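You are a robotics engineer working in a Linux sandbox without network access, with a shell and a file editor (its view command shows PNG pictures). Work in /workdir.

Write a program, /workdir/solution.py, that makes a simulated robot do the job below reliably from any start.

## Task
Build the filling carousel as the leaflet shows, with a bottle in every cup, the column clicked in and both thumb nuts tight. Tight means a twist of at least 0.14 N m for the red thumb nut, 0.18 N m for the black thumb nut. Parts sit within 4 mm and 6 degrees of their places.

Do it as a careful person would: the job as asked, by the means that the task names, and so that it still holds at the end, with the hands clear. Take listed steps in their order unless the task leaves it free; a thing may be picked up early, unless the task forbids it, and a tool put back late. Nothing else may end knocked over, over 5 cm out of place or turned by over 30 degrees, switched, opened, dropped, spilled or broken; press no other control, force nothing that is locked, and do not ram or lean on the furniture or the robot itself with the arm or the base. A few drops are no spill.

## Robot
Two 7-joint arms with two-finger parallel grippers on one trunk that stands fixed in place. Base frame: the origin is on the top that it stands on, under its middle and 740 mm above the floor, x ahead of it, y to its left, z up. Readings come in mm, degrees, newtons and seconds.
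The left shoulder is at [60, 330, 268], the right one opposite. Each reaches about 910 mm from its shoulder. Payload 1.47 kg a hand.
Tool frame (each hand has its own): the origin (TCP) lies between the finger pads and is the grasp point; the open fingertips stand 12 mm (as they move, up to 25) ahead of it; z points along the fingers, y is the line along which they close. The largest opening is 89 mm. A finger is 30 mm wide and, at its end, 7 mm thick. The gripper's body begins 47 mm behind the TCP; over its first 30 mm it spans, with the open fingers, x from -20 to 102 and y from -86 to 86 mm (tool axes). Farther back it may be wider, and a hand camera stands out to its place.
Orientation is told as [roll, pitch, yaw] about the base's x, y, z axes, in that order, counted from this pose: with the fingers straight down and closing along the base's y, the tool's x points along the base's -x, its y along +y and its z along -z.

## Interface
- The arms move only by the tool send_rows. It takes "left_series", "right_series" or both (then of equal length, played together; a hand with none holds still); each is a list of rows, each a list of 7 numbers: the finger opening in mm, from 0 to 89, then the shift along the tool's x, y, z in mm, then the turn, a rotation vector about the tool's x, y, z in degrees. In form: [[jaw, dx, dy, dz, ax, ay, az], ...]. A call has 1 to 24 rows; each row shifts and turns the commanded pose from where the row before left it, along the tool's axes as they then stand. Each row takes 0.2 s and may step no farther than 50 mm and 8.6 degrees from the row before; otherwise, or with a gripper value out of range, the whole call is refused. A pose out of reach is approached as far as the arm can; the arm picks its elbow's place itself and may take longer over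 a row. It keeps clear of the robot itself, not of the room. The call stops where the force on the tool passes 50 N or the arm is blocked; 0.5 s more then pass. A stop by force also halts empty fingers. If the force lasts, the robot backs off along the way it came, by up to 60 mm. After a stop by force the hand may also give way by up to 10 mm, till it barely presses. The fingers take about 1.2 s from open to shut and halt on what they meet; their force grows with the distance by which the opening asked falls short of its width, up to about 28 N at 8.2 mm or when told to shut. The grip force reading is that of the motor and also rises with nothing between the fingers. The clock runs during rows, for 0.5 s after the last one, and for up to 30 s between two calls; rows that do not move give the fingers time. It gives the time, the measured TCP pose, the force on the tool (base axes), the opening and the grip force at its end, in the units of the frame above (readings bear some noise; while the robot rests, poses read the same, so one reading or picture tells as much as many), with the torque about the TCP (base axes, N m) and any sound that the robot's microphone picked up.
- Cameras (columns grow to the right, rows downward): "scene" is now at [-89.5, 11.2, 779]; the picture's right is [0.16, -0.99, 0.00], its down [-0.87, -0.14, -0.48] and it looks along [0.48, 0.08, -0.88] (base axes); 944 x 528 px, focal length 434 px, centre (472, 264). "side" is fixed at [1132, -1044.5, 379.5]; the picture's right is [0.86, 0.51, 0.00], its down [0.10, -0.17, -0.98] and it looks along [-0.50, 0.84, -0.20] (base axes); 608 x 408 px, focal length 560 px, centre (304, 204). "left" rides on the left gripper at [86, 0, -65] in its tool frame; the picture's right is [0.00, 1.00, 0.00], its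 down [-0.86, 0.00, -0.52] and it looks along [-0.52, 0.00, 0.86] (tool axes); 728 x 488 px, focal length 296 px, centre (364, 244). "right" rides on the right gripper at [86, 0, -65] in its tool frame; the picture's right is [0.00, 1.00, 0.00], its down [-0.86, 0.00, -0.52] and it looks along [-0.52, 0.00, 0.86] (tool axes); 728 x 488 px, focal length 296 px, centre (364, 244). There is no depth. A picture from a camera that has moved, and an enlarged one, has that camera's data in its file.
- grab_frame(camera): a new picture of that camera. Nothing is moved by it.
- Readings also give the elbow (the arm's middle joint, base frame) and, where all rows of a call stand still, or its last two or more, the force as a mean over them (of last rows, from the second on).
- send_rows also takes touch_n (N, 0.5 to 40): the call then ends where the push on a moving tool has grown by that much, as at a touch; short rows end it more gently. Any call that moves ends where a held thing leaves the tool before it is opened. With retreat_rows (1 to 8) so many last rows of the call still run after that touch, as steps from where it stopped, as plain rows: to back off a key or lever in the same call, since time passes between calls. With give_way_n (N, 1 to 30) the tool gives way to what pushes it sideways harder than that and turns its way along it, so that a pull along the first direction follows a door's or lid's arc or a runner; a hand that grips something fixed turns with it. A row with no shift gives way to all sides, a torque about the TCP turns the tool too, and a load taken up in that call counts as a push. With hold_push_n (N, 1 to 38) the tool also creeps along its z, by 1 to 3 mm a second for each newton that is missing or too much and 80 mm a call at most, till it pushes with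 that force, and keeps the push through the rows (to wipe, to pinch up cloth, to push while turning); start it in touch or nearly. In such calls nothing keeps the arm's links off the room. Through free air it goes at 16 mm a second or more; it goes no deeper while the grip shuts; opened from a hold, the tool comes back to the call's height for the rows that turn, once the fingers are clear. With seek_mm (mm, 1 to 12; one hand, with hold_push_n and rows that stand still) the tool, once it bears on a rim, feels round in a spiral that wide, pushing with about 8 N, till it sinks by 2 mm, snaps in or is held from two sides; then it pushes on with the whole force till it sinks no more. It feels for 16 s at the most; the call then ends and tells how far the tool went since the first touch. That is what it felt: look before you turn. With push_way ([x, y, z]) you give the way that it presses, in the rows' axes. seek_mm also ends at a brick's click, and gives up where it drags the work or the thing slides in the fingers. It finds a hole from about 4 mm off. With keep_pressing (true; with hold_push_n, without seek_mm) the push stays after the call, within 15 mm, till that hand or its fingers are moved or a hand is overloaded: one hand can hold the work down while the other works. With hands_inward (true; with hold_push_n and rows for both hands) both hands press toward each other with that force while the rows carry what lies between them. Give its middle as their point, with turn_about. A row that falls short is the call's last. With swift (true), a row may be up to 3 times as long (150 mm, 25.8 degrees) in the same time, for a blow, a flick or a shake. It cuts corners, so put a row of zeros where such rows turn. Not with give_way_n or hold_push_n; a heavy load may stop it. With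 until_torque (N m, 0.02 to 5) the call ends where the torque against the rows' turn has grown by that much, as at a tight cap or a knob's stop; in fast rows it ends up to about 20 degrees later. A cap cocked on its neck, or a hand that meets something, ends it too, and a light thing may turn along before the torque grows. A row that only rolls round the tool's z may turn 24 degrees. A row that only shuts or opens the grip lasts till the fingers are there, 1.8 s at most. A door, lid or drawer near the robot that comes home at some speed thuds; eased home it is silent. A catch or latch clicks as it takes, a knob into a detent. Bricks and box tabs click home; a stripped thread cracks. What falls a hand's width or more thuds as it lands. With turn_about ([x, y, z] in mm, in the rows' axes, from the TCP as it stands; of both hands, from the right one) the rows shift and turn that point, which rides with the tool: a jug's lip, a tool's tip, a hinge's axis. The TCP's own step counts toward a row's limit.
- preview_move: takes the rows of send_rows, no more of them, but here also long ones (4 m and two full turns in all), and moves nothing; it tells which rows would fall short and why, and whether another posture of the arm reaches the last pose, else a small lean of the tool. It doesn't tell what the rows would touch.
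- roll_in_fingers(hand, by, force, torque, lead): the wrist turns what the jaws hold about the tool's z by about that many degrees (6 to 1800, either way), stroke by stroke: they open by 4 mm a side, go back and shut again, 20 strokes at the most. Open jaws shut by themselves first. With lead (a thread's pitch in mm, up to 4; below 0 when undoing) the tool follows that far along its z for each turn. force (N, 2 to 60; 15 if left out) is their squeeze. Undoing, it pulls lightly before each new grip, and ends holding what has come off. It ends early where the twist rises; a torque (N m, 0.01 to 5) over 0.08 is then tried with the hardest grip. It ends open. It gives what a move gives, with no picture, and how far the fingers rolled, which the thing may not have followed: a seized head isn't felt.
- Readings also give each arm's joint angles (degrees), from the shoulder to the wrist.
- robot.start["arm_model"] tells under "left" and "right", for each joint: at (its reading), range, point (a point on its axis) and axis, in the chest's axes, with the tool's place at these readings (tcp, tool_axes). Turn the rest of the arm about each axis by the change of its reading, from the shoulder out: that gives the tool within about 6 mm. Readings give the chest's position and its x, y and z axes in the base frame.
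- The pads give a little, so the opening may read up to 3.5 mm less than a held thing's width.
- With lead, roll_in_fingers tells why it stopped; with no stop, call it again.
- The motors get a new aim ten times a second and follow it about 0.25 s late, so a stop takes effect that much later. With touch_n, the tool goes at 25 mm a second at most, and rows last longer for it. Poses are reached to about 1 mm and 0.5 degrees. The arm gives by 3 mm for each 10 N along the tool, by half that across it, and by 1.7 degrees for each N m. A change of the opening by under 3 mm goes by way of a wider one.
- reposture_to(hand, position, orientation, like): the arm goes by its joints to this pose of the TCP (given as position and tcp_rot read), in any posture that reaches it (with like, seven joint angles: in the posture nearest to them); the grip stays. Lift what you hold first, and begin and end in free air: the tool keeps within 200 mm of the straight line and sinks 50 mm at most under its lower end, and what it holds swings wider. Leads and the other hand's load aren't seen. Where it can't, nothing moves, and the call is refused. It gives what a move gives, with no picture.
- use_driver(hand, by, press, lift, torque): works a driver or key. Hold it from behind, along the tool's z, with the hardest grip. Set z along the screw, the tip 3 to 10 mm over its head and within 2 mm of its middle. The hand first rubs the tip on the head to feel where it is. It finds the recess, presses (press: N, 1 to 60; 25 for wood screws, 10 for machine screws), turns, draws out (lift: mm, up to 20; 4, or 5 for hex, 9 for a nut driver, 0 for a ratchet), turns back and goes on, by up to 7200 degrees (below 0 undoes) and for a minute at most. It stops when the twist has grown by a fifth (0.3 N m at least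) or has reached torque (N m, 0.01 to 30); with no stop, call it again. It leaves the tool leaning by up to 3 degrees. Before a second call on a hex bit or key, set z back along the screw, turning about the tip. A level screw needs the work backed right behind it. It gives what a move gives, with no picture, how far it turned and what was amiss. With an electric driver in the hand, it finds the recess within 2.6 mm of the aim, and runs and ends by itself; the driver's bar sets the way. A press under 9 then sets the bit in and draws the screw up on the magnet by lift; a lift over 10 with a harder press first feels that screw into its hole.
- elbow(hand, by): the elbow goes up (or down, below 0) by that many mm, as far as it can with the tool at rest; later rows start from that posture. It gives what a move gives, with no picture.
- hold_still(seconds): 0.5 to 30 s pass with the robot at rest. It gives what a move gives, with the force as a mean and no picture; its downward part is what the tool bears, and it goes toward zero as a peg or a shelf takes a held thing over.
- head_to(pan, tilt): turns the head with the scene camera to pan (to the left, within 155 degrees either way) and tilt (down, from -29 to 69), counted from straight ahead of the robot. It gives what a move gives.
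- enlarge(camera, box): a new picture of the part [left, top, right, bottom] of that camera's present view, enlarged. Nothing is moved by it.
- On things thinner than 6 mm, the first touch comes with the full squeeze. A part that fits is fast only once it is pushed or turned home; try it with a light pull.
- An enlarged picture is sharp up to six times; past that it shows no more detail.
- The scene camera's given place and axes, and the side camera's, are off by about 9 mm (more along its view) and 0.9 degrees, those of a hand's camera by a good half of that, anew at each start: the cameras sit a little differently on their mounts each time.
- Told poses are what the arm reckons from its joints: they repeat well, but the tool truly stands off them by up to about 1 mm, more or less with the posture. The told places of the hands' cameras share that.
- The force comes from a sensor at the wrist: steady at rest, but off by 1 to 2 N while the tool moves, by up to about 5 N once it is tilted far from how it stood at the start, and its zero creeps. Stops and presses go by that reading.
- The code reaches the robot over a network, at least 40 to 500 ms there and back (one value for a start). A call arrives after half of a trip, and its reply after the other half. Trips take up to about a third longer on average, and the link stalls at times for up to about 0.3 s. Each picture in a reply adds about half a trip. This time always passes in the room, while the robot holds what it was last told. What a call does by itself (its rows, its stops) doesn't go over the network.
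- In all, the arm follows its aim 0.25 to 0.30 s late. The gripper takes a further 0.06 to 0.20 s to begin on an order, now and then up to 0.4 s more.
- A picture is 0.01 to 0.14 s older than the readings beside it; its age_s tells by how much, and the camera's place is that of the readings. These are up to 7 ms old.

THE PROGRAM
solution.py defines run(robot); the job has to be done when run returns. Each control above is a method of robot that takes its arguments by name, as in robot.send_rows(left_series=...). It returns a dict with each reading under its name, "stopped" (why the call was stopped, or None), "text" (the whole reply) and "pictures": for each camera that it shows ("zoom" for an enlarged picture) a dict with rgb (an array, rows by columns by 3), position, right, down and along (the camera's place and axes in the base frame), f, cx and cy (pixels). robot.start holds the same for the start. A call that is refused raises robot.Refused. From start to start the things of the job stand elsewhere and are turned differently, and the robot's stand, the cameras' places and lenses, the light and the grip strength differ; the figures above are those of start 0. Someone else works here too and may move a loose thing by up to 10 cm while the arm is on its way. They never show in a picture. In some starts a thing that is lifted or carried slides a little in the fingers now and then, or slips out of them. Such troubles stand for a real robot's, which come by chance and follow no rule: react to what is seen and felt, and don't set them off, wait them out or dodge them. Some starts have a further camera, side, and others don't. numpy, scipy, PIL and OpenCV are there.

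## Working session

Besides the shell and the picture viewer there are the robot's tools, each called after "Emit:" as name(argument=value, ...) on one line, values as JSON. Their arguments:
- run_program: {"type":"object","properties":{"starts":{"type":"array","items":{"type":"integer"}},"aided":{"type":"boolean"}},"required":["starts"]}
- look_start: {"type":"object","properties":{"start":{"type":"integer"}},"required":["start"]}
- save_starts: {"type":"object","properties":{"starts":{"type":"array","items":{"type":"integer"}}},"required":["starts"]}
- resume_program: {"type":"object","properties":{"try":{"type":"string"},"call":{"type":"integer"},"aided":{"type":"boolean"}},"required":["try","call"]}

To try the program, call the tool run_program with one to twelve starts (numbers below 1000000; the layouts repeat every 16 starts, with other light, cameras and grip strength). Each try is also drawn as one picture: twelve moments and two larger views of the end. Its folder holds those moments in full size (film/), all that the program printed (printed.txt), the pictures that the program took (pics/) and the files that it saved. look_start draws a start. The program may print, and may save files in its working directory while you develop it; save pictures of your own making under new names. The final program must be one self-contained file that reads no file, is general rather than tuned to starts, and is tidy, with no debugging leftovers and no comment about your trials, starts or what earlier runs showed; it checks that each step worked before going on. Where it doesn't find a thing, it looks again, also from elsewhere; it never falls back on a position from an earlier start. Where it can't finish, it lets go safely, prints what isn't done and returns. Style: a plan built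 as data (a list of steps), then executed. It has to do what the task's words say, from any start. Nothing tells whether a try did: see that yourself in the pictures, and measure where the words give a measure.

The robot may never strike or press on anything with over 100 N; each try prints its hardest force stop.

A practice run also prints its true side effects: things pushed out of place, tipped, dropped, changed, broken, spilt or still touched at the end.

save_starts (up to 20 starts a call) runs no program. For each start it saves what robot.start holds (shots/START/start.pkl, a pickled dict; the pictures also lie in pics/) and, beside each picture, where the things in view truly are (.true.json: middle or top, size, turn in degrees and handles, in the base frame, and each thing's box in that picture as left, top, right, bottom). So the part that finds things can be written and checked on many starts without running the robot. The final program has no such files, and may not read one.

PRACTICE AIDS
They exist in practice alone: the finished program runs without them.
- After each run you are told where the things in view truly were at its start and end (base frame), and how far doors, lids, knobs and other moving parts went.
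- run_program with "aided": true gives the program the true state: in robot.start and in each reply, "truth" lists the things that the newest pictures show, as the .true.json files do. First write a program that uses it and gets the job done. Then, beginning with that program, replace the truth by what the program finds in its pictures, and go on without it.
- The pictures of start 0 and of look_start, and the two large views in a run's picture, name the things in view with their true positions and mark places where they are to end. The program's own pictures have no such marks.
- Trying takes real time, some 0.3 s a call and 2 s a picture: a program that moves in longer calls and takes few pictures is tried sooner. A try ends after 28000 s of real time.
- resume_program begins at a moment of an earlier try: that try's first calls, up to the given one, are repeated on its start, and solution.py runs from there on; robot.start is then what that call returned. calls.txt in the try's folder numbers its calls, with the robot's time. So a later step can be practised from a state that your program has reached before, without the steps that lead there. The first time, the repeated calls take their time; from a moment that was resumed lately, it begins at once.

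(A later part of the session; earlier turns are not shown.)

```bash
cd /workdir; cat src/i_work.py
```

```text
# ---------------------------------------------------------------- taking a part

def close_look(hand, thing, T=None):
    shape = thing.kind.shape
    return hand.look(hand.box_round(apply(thing.pose if T is None else T, shape.middle), shape.radius + 8))


def track(scene, thing, views):
    """Refits a loose part to views that were just taken."""
    kind, hidden = thing.kind, scene.hider(thing)
    starts = [thing.pose, *(shift(*offset) @ thing.pose for offset in 3 * RIM[::3] if len(views) == 1)]
    poses = [settle(scene, views, kind, T, hidden, spread=(4, 4, 2, 3, 3, 4), reaches=(6, 3, 1.5, 0.8)) for T in starts]
    T = max(poses, key=lambda T: likeness(views, kind, T, hidden)[0] - 0.005 * kind.shape.stray(thing.pose, T))
    score, seen = likeness(views[-1:], kind, T, hidden)
    if score < LIKELY and seen > 0.3:
        raise Lost(f"the {kind.name} is not where it was", thing)
    thing.pose = T


def widest_opening(hand, thing, width, poses):
    """An opening with as much play round the part as its neighbours allow."""
    def room(play):
        way = np.array(chain(poses[0], poses[1:], 4, 8))
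        rows = placed_all(inverse(thing.pose) @ way, hand_balls(round(width + 2 * play)))
        own = thing.kind.shape.distance(rows[:, :3]) - rows[:, 3]
        return min(hand.scene.room(placed_all(way, padded_hand(width + 2 * play)), [thing]).min(), own.min())

    enough = min(room(PLAY) - 0.3, 2.5)
    return width + 2 * next((play for play in (10, 7, 5) if room(play) >= enough and not by_a_post(poses[-1])), PLAY)


def pick(hand, thing, grasp):
    def poses():
        return fetch_poses(thing, thing.pose @ grasp.tool)

    name, width, planned = thing.kind.name, grasp.grip.width, thing.pose
    opening = widest_opening(hand, thing, width, poses()[1:3])
    hand.tried.append(poses()[2])
    hand.open(opening)
    hand.travel(poses()[0], poses()[1:], grasp.posture)
    views = [close_look(hand, thing)]
    track(hand.scene, thing, views)
    if thing.kind.shape.stray(planned, thing.pose) > 7:
        raise Trouble(f"the {name} lies otherwise than it seemed")
    hand.check_reach(*poses()[1:])
    hand.go(poses()[1])
    views.append(close_look(hand, thing))
    track(hand.scene, thing, views)
    near, T, up = poses()[1:]
    hand.go(near)
    hand.move(T, touch_n=7)
    arrived = gap(hand.at, T) < 2.5
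    if arrived:
        hand.open(0)
    if not arrived or not -3.6 - grasp.grip.give < hand.width - width < 2.5:
        hand.barred.append(T)
        hand.open(opening)
        hand.move(backed(hand.aim, gap(near, hand.aim) + 20))
        raise Lost(f"the fingers did not {'get' if arrived else 'reach'} the {name}", thing)
    hand.load, hand.hold, hand.grip = thing, inverse(grasp.tool), grasp.grip
    if grasp.grip.give and hand.width < width - grasp.grip.give / 2:
        hand.hold, hand.grip = hand.hold @ turn(Z, wrap(jaw_azimuth(grasp.tool), 90)), thing.kind.grips[0]
    if hand.move(between(T, up, 8 / gap(T, up)), touch_n=12)["stopped"]:
        hand.move(T)
        let_go(hand, thing)
        raise Trouble(f"the {name} is held fast")
    hand.go(up, step=20)


# ---------------------------------------------------------------- setting a part

TIP_ROOM = 4.0  # between the fingertips and what a nut is screwed onto


@dataclass(eq=False)
class Step:
    """seat: the part's pose on the thing onto which it goes. rise: how far above the seat it is still free.
    drop: how far above the seat it is let go. twist: the least torque for a nut. part: set once the step is done."""
    action: Callable
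    kind: Kind
    onto: Kind
    seat: np.ndarray
    rise: float
    drop: float = 0.0
    twist: float = 0.0
    part: Thing = None

    def suits(self, grip, tools):
        """Which tool poses in the part's frame will do: a nut has to be held along its axis."""
        along = (tools[..., 2, 2] < -0.999) & (np.linalg.norm(tools[..., :2, 3], axis=-1) < 2)
        return (along | (not self.twist)) & (not grip.give)


def blended(old, new, shape, noise, share):
    """A new measurement, drawn toward the old one where the two differ by no more than noise."""
    return new if shape.stray(old, new) > noise else between(old, new, share)


def check_hold(hand):
    """Measures how the part sits in the fingers; gives how far it has slid."""
    thing, kind, hidden = hand.load, hand.load.kind, hand.scene.hider(hand.load)
    views, pads = [close_look(hand, thing, hand.at @ hand.hold)], hand.at @ shift(z=15)
    spin = 3 if kind.symmetry and not hand.grip.sides else 0.2

    def fitted(leeway, dx=0, dz=0, pitch=0):
        start = nudge(pads, (dx, 0, dz, 0, pitch, 0)) @ inverse(pads) @ thing.pose
        T = fit(views, kind.shape, start, (leeway, 0.2, leeway, 0.3, 1.5 * leeway, spin), hidden, (5, 2.5, 1.2, 0.6), pads)
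        return likeness(views, kind, T, hidden)[0], T

    score, T = fitted(0.25)
    still = kind.shape.stray(thing.pose, T) < 1.5
    if score < SURE or not still:
        others = [fitted(2.5, *slide) for slide in itertools.product((-6, 0, 6), (-5, 0, 5, 10), (-10, 0, 10))]
        score, T = max([(score + 0.06 * still, T), *others], key=lambda pair: pair[0])
    if score < 0.8 * LIKELY:
        raise Trouble(f"the {kind.name} does not sit in the fingers as it should")
    slid = kind.shape.stray(thing.pose, T)
    thing.pose, hand.hold = T, inverse(hand.at) @ T
    return slid


def check_base(hand, onto):
    """Measures the base, with all that is built on it, and the part that is to take the next one."""
    scene, base = hand.scene, hand.scene.one(BASE)
    views, hidden = [hand.look()], scene.hider(base)
    T = fit(views, BASE.shape, base.pose, (3, 3, 0, 0, 0, 1), hidden, (5, 2.5, 1.2))
    score, seen = agreement(views, BASE.shape, T, hidden)
    if score < LIKELY and seen > 0.3:
        raise Lost("the base is not where it was", base)
    if views[0].frame[2, 2] < -0.6 and score > LIKELY:
        hand.base = blended(base.pose, T, BASE.shape, 5, 0.35)
        scene.move_base(hand.base)
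    if onto is not base:
        views, shape, hidden = [close_look(hand, onto)], onto.kind.shape, scene.hider(onto)
        T = fit(views, shape, onto.pose, (1, 1, 0, 0, 0, 2), hidden, (3, 1.5, 0.7))
        if agreement(views, shape, T, hidden)[0] > LIKELY:
            onto.pose = blended(onto.pose, T, shape, 3, 0.6)


def seek(hand, push):
    """Feels round for the hole while pressing straight down."""
    down = -Z @ hand.at[:3, :3]
    reply = hand.send([hand.aim] * 6, hold_push_n=push, seek_mm=4, push_way=down.tolist())
    hand.aim = hand.at
    hand.feel_load()
    return reply


def sink(hand, T):
    """Lowers the part by touch to just past the tool pose T; gives how far above T it came to rest."""
    hand.move(raised(hand.aim, T[2, 3] - 3.5 - hand.aim[2, 3]), touch_n=6)
    return hand.at[2, 3] - T[2, 3]


def insert(hand, step, T):
    """Lowers the part onto its seat, feeling for the way in wherever it bears on a rim."""
    home = min(0.45 * step.rise, 5)
    for _ in range(4):
        before = hand.at[2, 3]
        if sink(hand, T) < home:
            return
        seek(hand, 10)
        if hand.at[2, 3] > before - 1.5:
            break
    raise Trouble(f"the {step.kind.name} does not go down onto its seat")


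def lock(hand, step, T):
    """Dips the pin into the nearest notch, draws the turntable by it over the hole, and inserts it."""
    scene, turntable, shape = hand.scene, hand.scene.one(TURNTABLE), TURNTABLE.shape
    views, hidden, stud = [hand.look()], scene.hider(turntable), scene.one(BASE).pose @ STUD
    poses = [fit(views, shape, turntable.pose @ turn(Z, yaw), (0.5, 0.5, 0, 0, 0, 8), hidden, (8, 5, 2.5, 1)) for yaw in range(-30, 30, 10)]
    turntable.pose = max(poses, key=lambda T: agreement(views, shape, T, hidden)[0])
    askew = wrap(heading(inverse(stud) @ turntable.pose), 60)
    if abs(askew) > 1:
        arc = [stud @ turn(Z, yaw) @ inverse(stud) @ T for yaw in np.linspace(askew, 0, int(abs(askew) / 6) + 2)]
        hand.go(raised(arc[0], step.rise + 4), step=20)
        insert(hand, step, raised(arc[0], 15.5))
        hand.go(*(raised(U, 13) for U in arc[1:]), step=3, swing=2)
    insert(hand, step, T)
    turntable.pose = stud @ shift(z=turntable.pose[2, 3])


def press(hand, push):
    hand.move(raised(hand.aim, -push / 2), touch_n=push)


def click(hand, step, T):
    """Pushes the column down till it is heard to snap in, or else holds against a light pull."""
    hand.heard = ""
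    insert(hand, step, T)
    for push in (12, 24, 36):
        if "snap" in hand.heard:
            return
        press(hand, push)
    holds = hand.move(raised(hand.aim, 10), step=0.5, touch_n=4)["stopped"]
    press(hand, 24)
    if not holds:
        raise Trouble("the column does not click in")


def roll(hand, turns, **options):
    """Rolls a nut on, or off for turns below 0; gives why that stopped early, if it did."""
    reply = hand.call("roll_in_fingers", by=360 * turns, lead=PITCH if turns > 0 else -PITCH, **options)
    hand.jaw = hand.width
    return reply["stopped"]


def screw(hand, step, T):
    """Runs the nut down its thread and pulls it tight; takes it off again where that fails."""
    if sink(hand, T) > step.rise + 1.5:
        seek(hand, 8)
    if hand.at[2, 3] - T[2, 3] > step.rise + 1.5:
        raise Trouble(f"the {step.kind.name} does not find its thread")
    thing, hand.load = hand.load, None
    thing.pose = T @ hand.hold
    roll(hand, 2, torque=1.2 * step.twist)
    lift = thing.pose[2, 3] + TIP_ROOM + fingertip(hand.grip.width) - T[2, 3]
    hand.go(raised(hand.aim, lift))
    T, hand.hold = raised(T, lift), shift(z=lift) @ hand.hold
    for _ in range(6):
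        stopped, above = roll(hand, 5, torque=1.2 * step.twist), hand.at[2, 3] - T[2, 3]
        if stopped and above > 3:
            break
        if above < -1.5:
            hand.go(raised(hand.aim, -above))
        if stopped and tighten(hand, step.twist):
            return
    for _ in range(4):
        roll(hand, -5, force=28)
        if hand.width < hand.grip.width + 2:
            hand.load, hand.jaw = thing, 0.0
            break
    raise Trouble(f"the {step.kind.name} does not come tight")


def tighten(hand, twist):
    """Turns the nut on with the hardest grip; gives whether the wrist felt well more than the twist.

    It ends with a push, which keeps what the nut sits on clicked in.
    """
    if not hand.joints.trace(hand.q, chain(hand.aim, [hand.aim @ turn(Z, 50)], 20, 8)):
        hand.go(hand.aim @ turn(Z, -60))
    rest, most, opening = hand.moment[2], 0.0, hand.jaw
    hand.open(0)
    for _ in range(16):
        hand.move(hand.aim @ turn(Z, 2.5))
        most = max(most, hand.moment[2] - rest)
        if most > max(1.3 * twist, twist + 0.07):
            break
    press(hand, 12)
    hand.open(opening)
    hand.aim = hand.at
    return most > 1.15 * twist


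def let_go(hand, thing):
    hand.load = None
    hand.open(max(hand.jaw, hand.grip.width + 2 * PLAY))
    hand.aim = hand.at
    hand.go(backed(hand.aim, stand_off(thing, hand.at) + 20), step=20)


def seat_poses(scene, step):
    seat = raised(scene.one(step.onto).pose @ step.seat, step.drop)
    return [seat @ T for T in step.kind.turns()]


def place(hand, step):
    """Takes the held part to its seat, does the step's action, lets go and looks whether it sits."""
    scene, thing, onto = hand.scene, hand.load, hand.scene.one(step.onto)
    scene.move_base(hand.base)
    end = choose_end(hand, seat_poses(scene, step), step.rise) if step.suits(hand.grip, inverse(hand.hold)) else None
    if end is None:
        put_down(hand)
        raise Trouble(f"the {step.kind.name} could not be set as it was held")
    seat = inverse(onto.pose) @ end
    above, *then = set_poses(end @ inverse(hand.hold), step.rise)
    hand.tried.append(then[0])
    hand.travel(above, then)
    if check_hold(hand) > 4 or not step.suits(hand.grip, inverse(hand.hold)):
        raise Trouble(f"the {thing.kind.name} has slid in the fingers")
    check_base(hand, onto)
    T = onto.pose @ seat @ inverse(hand.hold)
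    hand.check_reach(*set_poses(T, step.rise))
    hand.go(raised(T, step.rise + 25))
    hand.go(raised(T, step.rise + 4), step=20)
    step.action(hand, step, T)
    thing.pose = onto.pose @ step.seat
    let_go(hand, thing)
    if not sits(scene, thing, [close_look(hand, thing)]):
        check_seat(hand, thing)
    thing.built, step.part = True, thing


def sits(scene, thing, views):
    """Whether the views bear out that the part is where it belongs."""
    kind, hidden = thing.kind, scene.hider(thing)
    T = fit(views, kind.shape, thing.pose, (0.5, 0.5, 0.25, 0.7, 0.7, 2), hidden, (4, 2, 1, 0.6))
    return likeness(views, kind, T, hidden)[0] > LIKELY and near_enough(kind, thing.pose, T, 2.5, 1.5, 3)


def near_enough(kind, A, B, aside, above, tilt):
    off = apply(B - A, kind.shape.middle)
    return np.linalg.norm(off[:2]) < aside and abs(off[2]) < above and angle(A[:3, 2], B[:3, 2]) < tilt


def check_seat(hand, thing):
    """Looks at a doubtful part from all sides."""
    kind, hidden = thing.kind, hand.scene.hider(thing)
    views = views_round(hand, thing.middle, kind.shape.radius + 25, max(200, 370 - thing.middle[2]))
    if not views or sits(hand.scene, thing, views):
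        return
    poses = [fit(views, kind.shape, raised(thing.pose, up), (3, 3, 4, 6, 6, 6), hidden, (8, 5, 2.5, 1.2, 0.6)) for up in (0, 6, 12, 18)]
    T = max(poses, key=lambda T: likeness(views, kind, T, hidden)[0])
    score, seen = likeness(views, kind, T, hidden)
    if score < 0.8 * LIKELY and seen > 0.8:
        raise Lost(f"the {kind.name} is not on its seat", thing)
    if score > LIKELY and not near_enough(kind, thing.pose, T, 6, 3.5, 5):
        thing.pose = T
        raise Trouble(f"the {kind.name} sits askew")


def put_down(hand, rests=None):
    """Sets what the hand holds on a free spot, in the first of the rests that the hold allows."""
    thing = hand.load
    ends = (choose_end(hand, rest_ends(hand, thing, rest), 10) for rest in rests or thing.kind.landings())
    end = next((end for end in ends if end is not None), None)
    if end is None:
        raise Trouble(f"there is no spot for the {thing.kind.name}")
    above, *then = set_poses(end @ inverse(hand.hold), 10)
    hand.travel(above, then)
    with suppress(Trouble):
        check_hold(hand)
    T = end @ inverse(hand.hold)
    hand.go(raised(T, 22))
    hand.move(raised(T, -6), touch_n=3)
    thing.pose = hand.at @ hand.hold
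    let_go(hand, thing)
    track(hand.scene, thing, [close_look(hand, thing)])


# ---------------------------------------------------------------- one step

def next_part(scene, hands, kind):
    """The loose part of this kind that has the most room round it; it is searched for where none is known."""
    for _ in range(2):
        if not scene.loose(kind):
            look_everywhere(scene, hands)
    if not scene.loose(kind):
        raise Trouble(f"the {kind.name} was not found")
    return max(scene.loose(kind), key=lambda thing: thing.middle[0])


def in_turn(hands, thing):
    """Each hand, the nearer first, with the other one out of the way."""
    for hand in sorted(hands, key=lambda hand: -hand.sign * thing.middle[1]):
        hand.other.park()
        yield hand


def take(scene, hands, step, thing):
    """Picks the part up in a grasp that can set it; gives the hand, or None where there is no such grasp."""
    for hand in in_turn(hands, thing):
        grasp = choose_grasp(hand, thing, seat_poses(scene, step), step.rise, step.suits)
        if grasp:
            pick(hand, thing, grasp)
            return hand
    return None


def move_aside(hands, thing):
    """Takes the part to an open spot and sets it there as upright as one grasp allows."""
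    for rest in thing.kind.landings():
        for hand in in_turn(hands, thing):
            grasp = choose_grasp(hand, thing, rest_ends(hand, thing, rest), 10, step=7.5)
            if grasp:
                pick(hand, thing, grasp)
                return put_down(hand, [rest])
    raise Lost(f"neither hand can take the {thing.kind.name}", thing)


def back_off(hand):
    """Takes the hand up out of whatever it was doing."""
    if not hand.load and hand.jaw < hand.width + 3:
        hand.open(hand.width + 8)
    hand.aim = hand.at
    if hand.load:
        hand.move(raised(hand.at, max(min(175 - (hand.at @ hand.hold)[2, 3], 120), 0) if near_base(hand) else 0), step=15)
    else:
        hand.move(backed(hand.at, 40), step=20)


def near_base(hand):
    return np.linalg.norm((hand.at[:3, 3] - hand.scene.one(BASE).middle)[:2]) < 130


def recover(scene, hands, trouble):
    """Brings the hands into the open, and finds what was lost."""
    for hand in hands:
        if not hand.parked():
            back_off(hand)
    if isinstance(trouble, Lost) and trouble.thing.kind is BASE:
        find_base_again(scene, max(hands, key=lambda hand: hand.load is not None))
    elif isinstance(trouble, Lost) and trouble.thing in scene.things:
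        scene.things.remove(trouble.thing)
        look_round(scene, hands, trouble.thing.middle)


def carry_out(scene, hands, step):
    """Does one step, trying again in other ways where something goes wrong."""
    troubles, said, with_this_hold = [], [], 0
    for hand in hands:
        hand.tried, hand.barred = [], []
    for _ in range(16):
        try:
            while troubles:
                recover(scene, hands, troubles.pop())
            hand = next((hand for hand in hands if hand.load), None)
            if hand and with_this_hold >= 3:
                put_down(hand)
                continue
            if not hand:
                thing, with_this_hold = next_part(scene, hands, step.kind), 0
                hand = take(scene, hands, step, thing)
                if not hand:
                    move_aside(hands, thing)
                    continue
            with_this_hold += 1
            return place(hand, step)
        except Trouble as trouble:
            print(f"{step.kind.name}: {trouble}")
            troubles.append(trouble)
            said.append(str(trouble))
            if said.count(said[-1]) > 5:
                break
    raise Trouble(f"the {step.kind.name} could not be built in")


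def inspect(scene, hands, plan):
    """Looks over the whole carousel and reopens the steps whose parts have left their seats."""
    hand, base = max(hands, key=lambda hand: not hand.parked()), scene.one(BASE)
    views = views_round(hand, apply(base.pose, (10, 0, 90)), 135, 350)
    scene.move_base(fit(views, BASE.shape, base.pose, (3, 3, 0, 0, 0, 1), scene.hider(base), (5, 2.5, 1.2)) if views else base.pose)
    for step in plan:
        thing = step.part
        shows = agreement(views, step.kind.shape, thing.pose, scene.hider(thing))[1] > 1
        if shows and not sits(scene, thing, views):
            try:
                check_seat(hand, thing)
            except Trouble as trouble:
                print(f"{step.kind.name}: {trouble}")
                thing.built, step.part = False, None
                recover(scene, hands, trouble)


def leave(hands):
    """Sets down what is still held and takes the hands away."""
    for hand in sorted(hands, key=Hand.parked):
        with suppress(Trouble):
            if hand.load:
                back_off(hand)
                put_down(hand)
        with suppress(Trouble):
            if hand.load:
                hand.move(raised(hand.at, -hand.at[2, 3]), touch_n=3)
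                let_go(hand, hand.load)
        with suppress(Trouble):
            hand.park()
```

```bash
cd /workdir; cat src/b_arm.py src/c_kit.py src/e_scene.py src/j_plan.py
```

```text
# ---------------------------------------------------------------- the arms' joints and bodies

DOWN = np.diag([-1.0, 1.0, -1.0])
CROSS = np.array([np.cross(np.eye(3), axis) for axis in np.eye(3)])


def tool_pose(position, rot):
    return pose(position, Rotation.from_euler("xyz", rot, degrees=True).as_matrix() @ DOWN)


def tool_rot(T):
    return Rotation.from_matrix(T[:3, :3] @ DOWN).as_euler("xyz", degrees=True)


class Joints:
    """Forward and inverse kinematics of one arm, from the model that the robot tells."""

    def __init__(self, start, side):
        model = start["arm_model"][side]
        chest = pose(start["chest position"], np.array(start["chest axes"]).T)
        self.zero = np.array(model["at"], float)
        self.low, self.high = np.array(model["range"], float).T
        self.points = apply(chest, model["point"])
        self.axes = unit(np.array(model["axis"], float) @ chest[:3, :3].T)
        self.tool = tool_pose(start[side + "_position"], start[side + "_tcp_rot"])
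        self.cross = self.cross_of(self.axes)

    def forward(self, q):
        """The tool's pose, and a point on each joint's axis with that axis."""
        t = np.radians(q - self.zero)[:, None, None]
        steps = np.tile(np.eye(4), (7, 1, 1))
        steps[:, :3, :3] += np.sin(t) * self.cross + (1 - np.cos(t)) * self.cross @ self.cross
        steps[:, :3, 3] = self.points - np.einsum("nij,nj->ni", steps[:, :3, :3], self.points)
        for k in range(1, 7):
            steps[k] = steps[k - 1] @ steps[k]
        points = np.einsum("nij,nj->ni", steps[:, :3, :3], self.points) + steps[:, :3, 3]
        return steps[6] @ self.tool, points, np.einsum("nij,nj->ni", steps[:, :3, :3], self.axes)

    def rates(self, T, points, axes):
        return np.vstack([np.einsum("nij,nj->in", self.cross_of(axes), (T[:3, 3] - points) / 300), axes.T])

    def solve(self, goal, q, rounds=30):
        """The joint angles that reach the goal with the least motion from q, or None."""
        q = np.array(q, float)
        for _ in range(rounds):
            T, points, axes = self.forward(q)
            twist = cv2.Rodrigues(goal[:3, :3] @ T[:3, :3].T)[0].ravel()
            error = np.r_[(goal[:3, 3] - T[:3, 3]) / 300, twist]
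            if np.abs(error).max() < 1e-3:
                return q
            J = self.rates(T, points, axes)
            step = np.degrees(J.T @ np.linalg.solve(J @ J.T + 1e-3 * np.eye(6), error))
            q += step * min(1, 30 / max(np.abs(step).max(), 1e-9))
        return None

    @staticmethod
    def cross_of(axes):
        return np.einsum("nk,kij->nij", axes, CROSS)

    def slack(self, q):
        """How far the nearest joint is from its end; the elbow is also kept off the straight, and the hand off the forearm."""
        return float(min((q - self.low).min(), (self.high - q).min(), q[3] - 22, 122 - q[5]))

    def trace(self, q, poses):
        """The postures that the arm takes when it follows these poses from q, or None if it cannot."""
        postures = []
        for T in poses:
            last, q = q, self.solve(T, q, rounds=8)
            if q is None or np.abs(q - last).max() > 35 or self.slack(q) < min(7, self.slack(last) - 0.1):
                return None
            postures.append(q)
        return postures

    def postures(self, goal):
        """Postures that reach the goal, with the elbow swung step by step to either side."""
        toward = goal[:3, 3] - 220 * goal[:3, 2] - self.points[1]
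        seed = np.array([self.axes[0][2] * np.degrees(np.arctan2(toward[1], toward[0])), 0, 0, 115, 0, 70, 0])
        seed[6] = self.roll_to(goal, seed)
        middle = self.solve(goal, seed)
        if middle is None:
            return []
        found = [middle]
        for sense in (-1, 1):
            q, way = middle, sense * np.array([-1, 0, 1, 0, 0, 0, 0])
            for _ in range(8):
                idle = np.linalg.svd(self.rates(*self.forward(q)))[2][-1]
                way = idle * np.sign(idle @ way)
                q = self.solve(goal, q + 20 * way, rounds=6)
                if q is None:
                    break
                found.append(q)
        return [q for q in (wrap(q) * (1, 1, 1, 0, 1, 1, 1) + q * (0, 0, 0, 1, 0, 0, 0) for q in found) if self.slack(q) > 7]

    def roll_to(self, goal, q):
        T, _, axes = self.forward(q)
        return float(np.degrees(np.arctan2(np.cross(T[:3, 0], goal[:3, 0]) @ axes[6], T[:3, 0] @ goal[:3, 0])))


def fingertip(opening):
    """How far the fingertips stand ahead of the TCP; the fingers swing on 55 mm links."""
    return np.sqrt(55.0 ** 2 - (opening / 2 - 8.94) ** 2) - 30.04


def balls(a, b, radius, spacing=None):
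    """Rows of (x, y, z, radius) along a line."""
    a, b = np.array([*a, radius], float), np.array([*b, radius], float)
    n = int(np.linalg.norm(b - a) / (spacing or radius * 0.7)) + 1
    return a + (b - a) * (np.arange(n + 1) / n)[:, None]


def finger_balls(opening):
    """Both fingers with their links, in the tool's frame."""
    y, tip = opening / 2, fingertip(opening)
    rows = [balls((-13.5, y + out, tip - back), (13.5, y + out, tip - back), 1.5, 4)
            for out, back in [(1.5, 1.5), (5.5, 1.5), (1.5, 6), (5.5, 6), (12.5, 10), (12.5, 15)]]
    rows += [balls((-8, y + 7, tip - back), (8, y + 7, tip - back), 7) for back in (14, 21, 28, 35)]
    rows += [balls((x, y + 12, tip - 42), (x, y + 27, tip - 60), 12) for x in (-5, 5)]
    rows += [balls((x, y + 27, tip - 62), (x, 45, -92), 14) for x in (-5, 5)]
    rows += [balls((x, y + 11, tip - 46), (x, 20, -76), 9) for x in (-8, 8)]
    one = np.vstack(rows)
    return np.vstack([one, one * (1, -1, 1, 1)])


BODY_BALLS = np.vstack([balls((0, -22, -78), (0, 22, -78), 22), balls((0, -18, -108), (0, 18, -108), 40),
                        balls((0, 0, -125), (0, 0, -160), 44), balls((35, 0, -125), (88, 0, -88), 13),
                        *[balls((22, y, -62), (70, y, -66), 16, 16) for y in (-10, 10)],
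                        balls((90, -6, -72), (90, 6, -72), 21), balls((-46, -6, -108), (-46, 6, -108), 30)])


@lru_cache(maxsize=None)
def hand_balls(opening):
    return np.vstack([finger_balls(opening), BODY_BALLS])


def placed(T, rows):
    return np.c_[apply(T, rows[:, :3]), rows[:, 3]]


def placed_all(poses, rows):
    points = np.einsum("nij,kj->nki", poses[:, :3, :3], rows[:, :3]) + poses[:, None, :3, 3]
    return np.c_[points.reshape(-1, 3), np.tile(rows[:, 3], len(poses))]


def post_room(poses, opening):
    """For each tool pose, how far the gripper is outside the berth that the robot gives the posts of its arms."""
    y = opening / 2
    half = np.array([(-2, 1.2 * y, 27.5, 23), (-1.5, 52 + 0.14 * y, -37, 24), (0, 0, -97, 74), (83, 0, -51, 20), (1, 59 + y / 2, -53, 20)])
    hand = placed_all(np.reshape(poses, (-1, 4, 4)), np.vstack([half, half * (1, -1, 1, 1)]))
    posts = np.array([(60, side, z, radius) for side in (-330, 330) for z, radius in ((60, 65.5), (125, 61.5), (190, 60))])
    return (cdist(hand[:, :3], posts[:, :3]) - hand[:, 3:] - posts[:, 3]).reshape(-1, 60).min(1)


def link_balls(points, axes):
    """The arm as four groups of balls: the post from its foot up, the upper arm, the forearm and the wrist."""
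    shoulder, top, elbow, wrist, flange = points[[1, 2, 3, 4, 6]]
    up, along = unit(top - shoulder), axes[4] * np.sign(axes[4] @ (wrist - elbow))
    bend = wrist - along * ((wrist - elbow) @ along)
    above = flange + axes[6] * ((wrist - flange) @ axes[6])
    lobe = shoulder - 68 * np.sign(shoulder[1]) * axes[1]
    post = [(*shoulder[:2], -10, 64), balls((*shoulder[:2], 32), shoulder, 54)]
    upper = [balls(shoulder, lobe, 52), balls(lobe, lobe + 110 * up, 46), balls(shoulder + 125 * up, top - 30 * up, 54),
             balls(elbow - 38 * axes[3], elbow + 38 * axes[3], 56)]
    fore = [balls(bend + 50 * along, wrist - 60 * along, 52)]
    end = [balls(wrist - 25 * axes[5], wrist + 25 * axes[5], 50), balls(above, flange, 48)]
    return [np.vstack(group) for group in (post, upper, fore, end)]


def apart(a, b):
    """The least room between two sets of balls."""
    return float((cdist(a[:, :3], b[:, :3]) - a[:, 3:] - b[:, 3]).min())


# ---------------------------------------------------------------- the kit

@dataclass(frozen=True)
class Grip:
    """A stretch of a part's z axis, from low to high, that the jaws can take across this width, from so many sides
    (0 for any) counted from the phase. A grip over the corners may give, as the part turns in the jaws."""
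    low: float
    high: float
    width: float
    sides: int = 0
    x: float = 0.0
    phase: float = 0.0
    give: float = 0.0


@dataclass(eq=False)
class Kind:
    """symmetry: how often the part looks the same in one turn about z, 0 for a round one.
    tilts: the turns about y, or (x, y), with which it can lie, the usual one first.
    tips: further tilts, each with a height, from which it falls more upright when it is let go.
    props: the heights of the rails and posts on which it may lie."""
    name: str
    shape: Shape
    grips: tuple = ()
    colour: str = None
    symmetry: int = 0
    tilts: tuple = (0,)
    tips: tuple = ()
    props: tuple = ()
    two_ended: bool = False
    count: int = 1

    def rank(self, grip):
        """A cost for taking another grip than the first."""
        return 2 * (grip != self.grips[0]) + grip.give / 2

    def stance(self, tilt):
        """The part at this tilt on a floor at height 0, with its middle over the origin."""
        T = turn(X, tilt[0]) @ turn(Y, tilt[1]) if isinstance(tilt, tuple) else turn(Y, tilt)
        return shift(*-apply(T, self.shape.middle)[:2], -apply(T, self.shape.skin)[:, 2].min()) @ T

    def rests(self):
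        return [self.stance(tilt) for tilt in self.tilts]

    def landings(self):
        """The poses in which the part may be let go, the most upright first."""
        tipping = [raised(self.stance(tilt), height) for tilt, height in self.tips]
        return sorted(self.rests() + tipping, key=lambda T: -round(T[2, 2], 3))

    @cached_property
    def ups(self):
        """The directions in the part's frame that can point up when it rests."""
        spins = [turn(Z, yaw) for yaw in np.arange(0, 360, 360 / (self.symmetry or 180))]
        ups = np.array([(rest @ spin)[2, :3] for rest in self.rests() for spin in spins])
        return np.vstack([ups, -Z]) if self.two_ended else ups

    @cached_property
    def attitudes(self):
        """Poses with the middle at the origin that cover all the ways in which the part can be turned."""
        tilts = np.degrees(np.arccos(np.linspace(1, 0 if self.two_ended else -1, 150 if self.two_ended else 300)))
        spins = np.arange(0, 360 / (self.symmetry or 360), 15)
        return np.array([turn(Z, 137.5 * k) @ turn(Y, tilt) @ turn(Z, spin) @ shift(*-self.shape.middle)
                         for k, tilt in enumerate(tilts) for spin in spins])

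    def turns(self, step=15.0):
        """The turns that leave the part as it is; for a round part they are step degrees apart."""
        spins = [turn(Z, yaw) for yaw in np.arange(0, 360, 360 / self.symmetry if self.symmetry else step)]
        over = shift(z=2 * self.shape.middle[2]) @ turn(X, 180)
        return spins + [over @ T for T in spins if self.two_ended]


def square_tube(outside, inside, low, high, round_by=2.0):
    half = outside / 2 - round_by
    return Solid([(inside / 2 - half, low), (round_by, low), (round_by, high), (inside / 2 - half, high)], half=(half, half))


STUD, SOCKET, PIN_HOLE = shift(-32), shift(83), shift(-32, -73)
PLATE_TOP = 14.0
PITCH = 1.5
CUPS = [turn(Z, 60 * k) @ shift(52, 0, 4.5) for k in range(6)]
ARM_HOLE = shift(-63)

BASE = Kind("base", Shape(
    block((240, 176, 11), shift(z=3), 8),
    rod([(4.85, 13), (4.85, 51), (3.85, 51), (3.85, 57.8), (2.65, 59)], frame=STUD),
    Solid([(-5.5, 13), (3, 13), (3, 44), (-5.5, 44)], SOCKET, (14, 14)),
    marks=[(-32, -73, 5, PLATE_TOP), (-32, -73, 8.6, PLATE_TOP)], step=2.5), symmetry=1)

RING = Kind("thrust ring", Shape(Solid([(6.3, 0), (20, 0), (20, 5), (6.3, 5), (5.3, 4), (5.3, 1)])),
            (Grip(0, 5, 40),), "yellow", props=(13,), two_ended=True)

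TURNTABLE = Kind("turntable", Shape(
    Solid([(5.4, 0), (78, 0), (78, 5), (15, 5), (15, 30), (5.4, 30)]),
    *[Solid([(19, -0.5), (21, -0.5), (21, 18.5), (19, 18.5)], cup) for cup in CUPS],
    *[block((20, 10.6, 5), turn(Z, 60 * k + 30) @ shift(77.5), cut=True) for k in range(6)], step=2.5),
    (Grip(12, 30, 30),), "blue", symmetry=6, props=(12,))

NUT_SHAPE = Shape(Solid([(4.5, 0), (13.4, 0), (13.4, 16), (AXIS, 16), (AXIS, 10), (4.5, 10)]))
NUT_TIPS = ((15, 2), (30, 0), (30, 6), (90, 10))
RED_NUT = Kind("red thumb nut", NUT_SHAPE, (Grip(0, 16, 27.3),), "red", tilts=(0, 180, 90), tips=NUT_TIPS)
BLACK_NUT = Kind("black thumb nut", NUT_SHAPE, (Grip(0, 16, 27.3),), "black", tilts=(0, 180, 90), tips=NUT_TIPS)

PIN = Kind("index pin", Shape(rod([(3.3, 0), (4.5, 1.5), (4.5, 22.5), (8, 22.5), (8, 42.3), (6.3, 44)])),
           (Grip(23, 43, 16),), "yellow", tilts=(0, 90, 180), tips=((90, 10),))

BOTTLE = Kind("bottle", Shape(
    Solid([(AXIS, 0), (15, 0), (17, 2), (17, 52), (15.5, 57), (10, 62), (9.6, 63.5), (11, 63.5), (11, 65.5),
           (9.6, 65.5), (9.6, 80), (7.6, 80), (7.6, 62), (AXIS, 62)]),
    marks=[(0, 0, 17.1, z) for z in (27.2, 28.8, 38.7, 40.3)]),
    (Grip(66, 80, 19.2), Grip(5, 52, 34)), "glass", tilts=(0, 90), count=6)

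COLUMN = Kind("column", Shape(
    rod([(-0.9, 0), (0.6, 2.2), (0.6, 28.6), (3.6, 28.6), (3.6, 34.2), (0.6, 34.2), (0.6, 132.3), (-0.9, 134.3)], half=(7.4, 7.4)),
    rod([(3.75, 133), (3.75, 144), (2.75, 145)])),
    (Grip(40, 133, 16, 4),), "metal", symmetry=4, tilts=(90, 0), props=(11,))

TUBE = Kind("spacer tube", Shape(square_tube(24, 17.2, 0, 70)),
            (Grip(0, 70, 24, 4), *[Grip(0, 70, 24 + give, 4, phase=sense * phase, give=give) for sense in (1, -1)
                                   for phase, give in ((7.5, 2.4), (15, 4.5), (22.5, 6.1), (30, 7.3), (41, 8.2))]),
            "green", symmetry=4, tilts=(0, 90), two_ended=True)

ARM = Kind("funnel arm", Shape(block((92.7, 30, 12), shift(-31.35), 4), square_tube(25.6, 17, 11, 30),
                               rod([(9.7, 0), (9.7, 12)], frame=ARM_HOLE, cut=True), block((17, 17, 12), shift(), cut=True)),
           (Grip(13, 30, 25.6, 4), Grip(0, 12, 30, 2, -31)), "orange", symmetry=1,
           tilts=(0, (90, 0), (-90, 0), (180, -15)), tips=((55, 0), (-55, 0), (65, 12), (-65, 12)), props=(8, 12))

FUNNEL = Kind("funnel", Shape(Solid([(3, 0), (4.4, 0), (4.8, 11), (9.15, 14), (9.15, 25), (13, 25), (13, 27), (25.65, 48),
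                                     (25.65, 58), (24, 58), (24, 49), (7, 24), (3, 14)])),
              (Grip(48, 58, 51.3), Grip(13, 25, 18.3)), "cream", tilts=(0, 72, 180), tips=((85, 5), (85, 18)), props=(6,))

STRAINER = Kind("strainer", Shape(Solid([(AXIS, 0), (21.6, 0), (22.8, 1.5), (22.8, 6), (26, 6), (26, 18), (23.8, 18),
                                         (23.8, 8), (20.8, 8), (20.8, 2), (AXIS, 2)])),
                (Grip(6, 18, 52),), "purple", tilts=(0, 180), tips=((60, 0), (75, 8), (75, 18)))

LID = Kind("lid", Shape(rod([(21.6, 0), (22.8, 1.5), (22.8, 6), (26, 6), (26, 9), (7, 9), (7, 25)])),
           (Grip(10, 25, 14), Grip(5, 10, 52)), "teal", tilts=(0, 180, 140), tips=((55, 0), (75, 15)))

SHEET = shift(-1, 0, 2) @ turn(Y, -30)
SHEET_BALLS = placed(SHEET, np.vstack([balls((0, -196, z), (0, 196, z), 10, 12) for z in np.linspace(14, 283, 23)]))
LEAFLET = Kind("leaflet", Shape(
    block((190, 420, 2), shift(-95)), block((3, 420, 297), SHEET),
    *[block((4, 4, 190), shift(x, y, 2) @ turn(Y, lean)) for x, lean in ((-178, 18), (-125, 3), (-65, -14)) for y in (-125, 125)],
    step=6), symmetry=1)


def tray(bore, *fittings):
    """A tray with blocks (length, width, top, x, y) on its floor; the first has a bore of this radius."""
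    pan = Solid([(AXIS, 0), (8, 0), (8, 11.6), (5.4, 11.6), (5.4, 4), (AXIS, 4)], half=(152, 112))
    blocks = [block((a, b, top - 3), shift(x, y, 3)) for a, b, top, x, y in fittings]
    hole = rod([(bore, 6), (bore, fittings[0][2])], frame=shift(*fittings[0][3:]), cut=True)
    return Kind("tray", Shape(pan, *blocks, hole, step=4), symmetry=1)


TRAYS = (tray(10, (32, 32, 32, 30, -80), (45, 8, 12, 115, -42), (45, 8, 12, 115, 25)),
         tray(5, (30, 30, 20, 90, 88), (140, 8, 12, 75, 5), (140, 8, 12, 75, -65), (34, 8, 14, -125, 35), (34, 8, 14, -125, -52),
              (20, 20, 13, -55, -80)))

PARTS = (TURNTABLE, ARM, TUBE, STRAINER, LID, RED_NUT, RING, PIN, FUNNEL, COLUMN, BLACK_NUT, BOTTLE)


# ---------------------------------------------------------------- what stands where

WALL_X = -176.0
HEAD_POST = np.vstack([balls((-50, 0, 0), (-55, 0, 120), 60), balls((-60, 0, 120), (-115, 0, 700), 38), (-100, 0, 770, 70)])


class Trouble(Exception):
    """A step did not work out as planned."""


class Lost(Trouble):
    """A part is not where it was thought to be."""

    def __init__(self, words, thing):
        super().__init__(words)
        self.thing = thing


@dataclass(eq=False)
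class Thing:
    kind: Kind
    pose: np.ndarray
    built: bool = False

    @property
    def middle(self):
        return apply(self.pose, self.kind.shape.middle)


class Scene:
    def __init__(self):
        self.things = []

    def all(self, kind):
        return [thing for thing in self.things if thing.kind is kind]

    def one(self, kind):
        return next(iter(self.all(kind)), None)

    def missing(self, kind):
        return kind.count - len(self.all(kind))

    def loose(self, *kinds):
        return [thing for thing in self.things if thing.kind in (kinds or PARTS) and not thing.built]

    def move_base(self, T):
        """Sets the base at this pose, with all that is built on it."""
        moved = T @ inverse(self.one(BASE).pose)
        for thing in self.things:
            if thing.built:
                thing.pose = moved @ thing.pose

    def room(self, rows, skip=(), table=True):
        """The room between each ball and the nearest thing, the table or the wall; 40 mm at most."""
        points, radii = rows[:, :3], rows[:, 3]
        room = np.minimum(points[:, 0] - WALL_X - radii, 40)
        if table:
            room = np.minimum(room, points[:, 2] - radii)
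        low, high = points.min(0) - radii.max() - 40, points.max(0) + radii.max() + 40
        for thing in self.things:
            shape, middle = thing.kind.shape, thing.middle
            if thing in skip or (middle + shape.radius < low).any() or (middle - shape.radius > high).any():
                continue
            local = apply(inverse(thing.pose), points)
            near = np.maximum(local - shape.high, shape.low - local).max(1) - radii < room
            if near.any():
                room[near] = np.minimum(room[near], shape.distance(local[near]) - radii[near])
        return room

    def point_room(self, points, skip=(), table=True):
        return self.room(np.c_[points, np.zeros(len(points))], skip, table)

    def floor(self, spots):
        """The spots raised to the top of the tray, the base plate or the built-in turntable that lies there."""
        spots = spots * (1, 1, 0)
        for thing in self.things:
            height = {BASE: PLATE_TOP, TRAYS[0]: 4, TRAYS[1]: 4, TURNTABLE: 24 * thing.built}.get(thing.kind)
            if height:
                on = thing.kind.shape.distance(apply(inverse(thing.pose), spots * (1, 1, 0) + (height - 1.5) * Z)) < 0
                spots[on, 2] = np.maximum(spots[on, 2], height)
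        return spots

    def hider(self, *skip):
        return lambda points, eye: self.hides(points, eye, skip)

    def hides(self, points, eye, skip=()):
        """Which points lie behind some thing for this eye."""
        hidden = np.zeros(len(points), bool)
        way = unit(points - eye)
        for thing in self.things:
            if thing not in skip and len(points):
                shape, toward = thing.kind.shape, thing.middle - eye
                if toward @ toward - (way @ toward).max() ** 2 < shape.radius ** 2:
                    back = inverse(thing.pose)
                    hidden |= shape.hides(apply(back, points), apply(back, eye), skin=-0.5)
        return hidden


# ---------------------------------------------------------------- the plan

def make_plan():
    return [
        Step(insert, RING, BASE, STUD @ shift(z=PLATE_TOP), rise=43, drop=2),
        Step(insert, TURNTABLE, BASE, STUD @ shift(z=19), rise=41),
        Step(screw, RED_NUT, BASE, STUD @ shift(z=50), rise=9, twist=0.14),
        Step(lock, PIN, BASE, PIN_HOLE @ shift(z=3.5), rise=40),
        *[Step(insert, BOTTLE, TURNTABLE, cup, rise=19) for cup in CUPS],
        Step(click, COLUMN, BASE, SOCKET @ shift(z=15), rise=30),
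        Step(insert, TUBE, COLUMN, shift(z=34.6), rise=112),
        Step(insert, ARM, COLUMN, shift(z=104.7), rise=42),
        Step(screw, BLACK_NUT, COLUMN, shift(z=134.7), rise=9, twist=0.18),
        Step(insert, FUNNEL, ARM, ARM_HOLE @ shift(z=-14), rise=28),
        Step(insert, STRAINER, FUNNEL, shift(z=52), rise=7),
        Step(insert, LID, STRAINER, shift(z=12), rise=7),
    ]


def run(robot):
    scene = Scene()
    left, right = hands = Hand(robot, "left", scene), Hand(robot, "right", scene)
    left.other, right.other = right, left
    plan = make_plan()
    try:
        survey(scene, hands)
        for _ in range(3):
            open_steps = [step for step in plan if not step.part]
            for step in open_steps:
                carry_out(scene, hands, step)
            if open_steps:
                inspect(scene, hands, plan)
    except Trouble as trouble:
        print(f"Giving up: {trouble}")
    leave(hands)
    undone = [step.kind.name for step in plan if not step.part]
    print("Not done: " + ", ".join(undone) if undone else "The carousel is built.")
```

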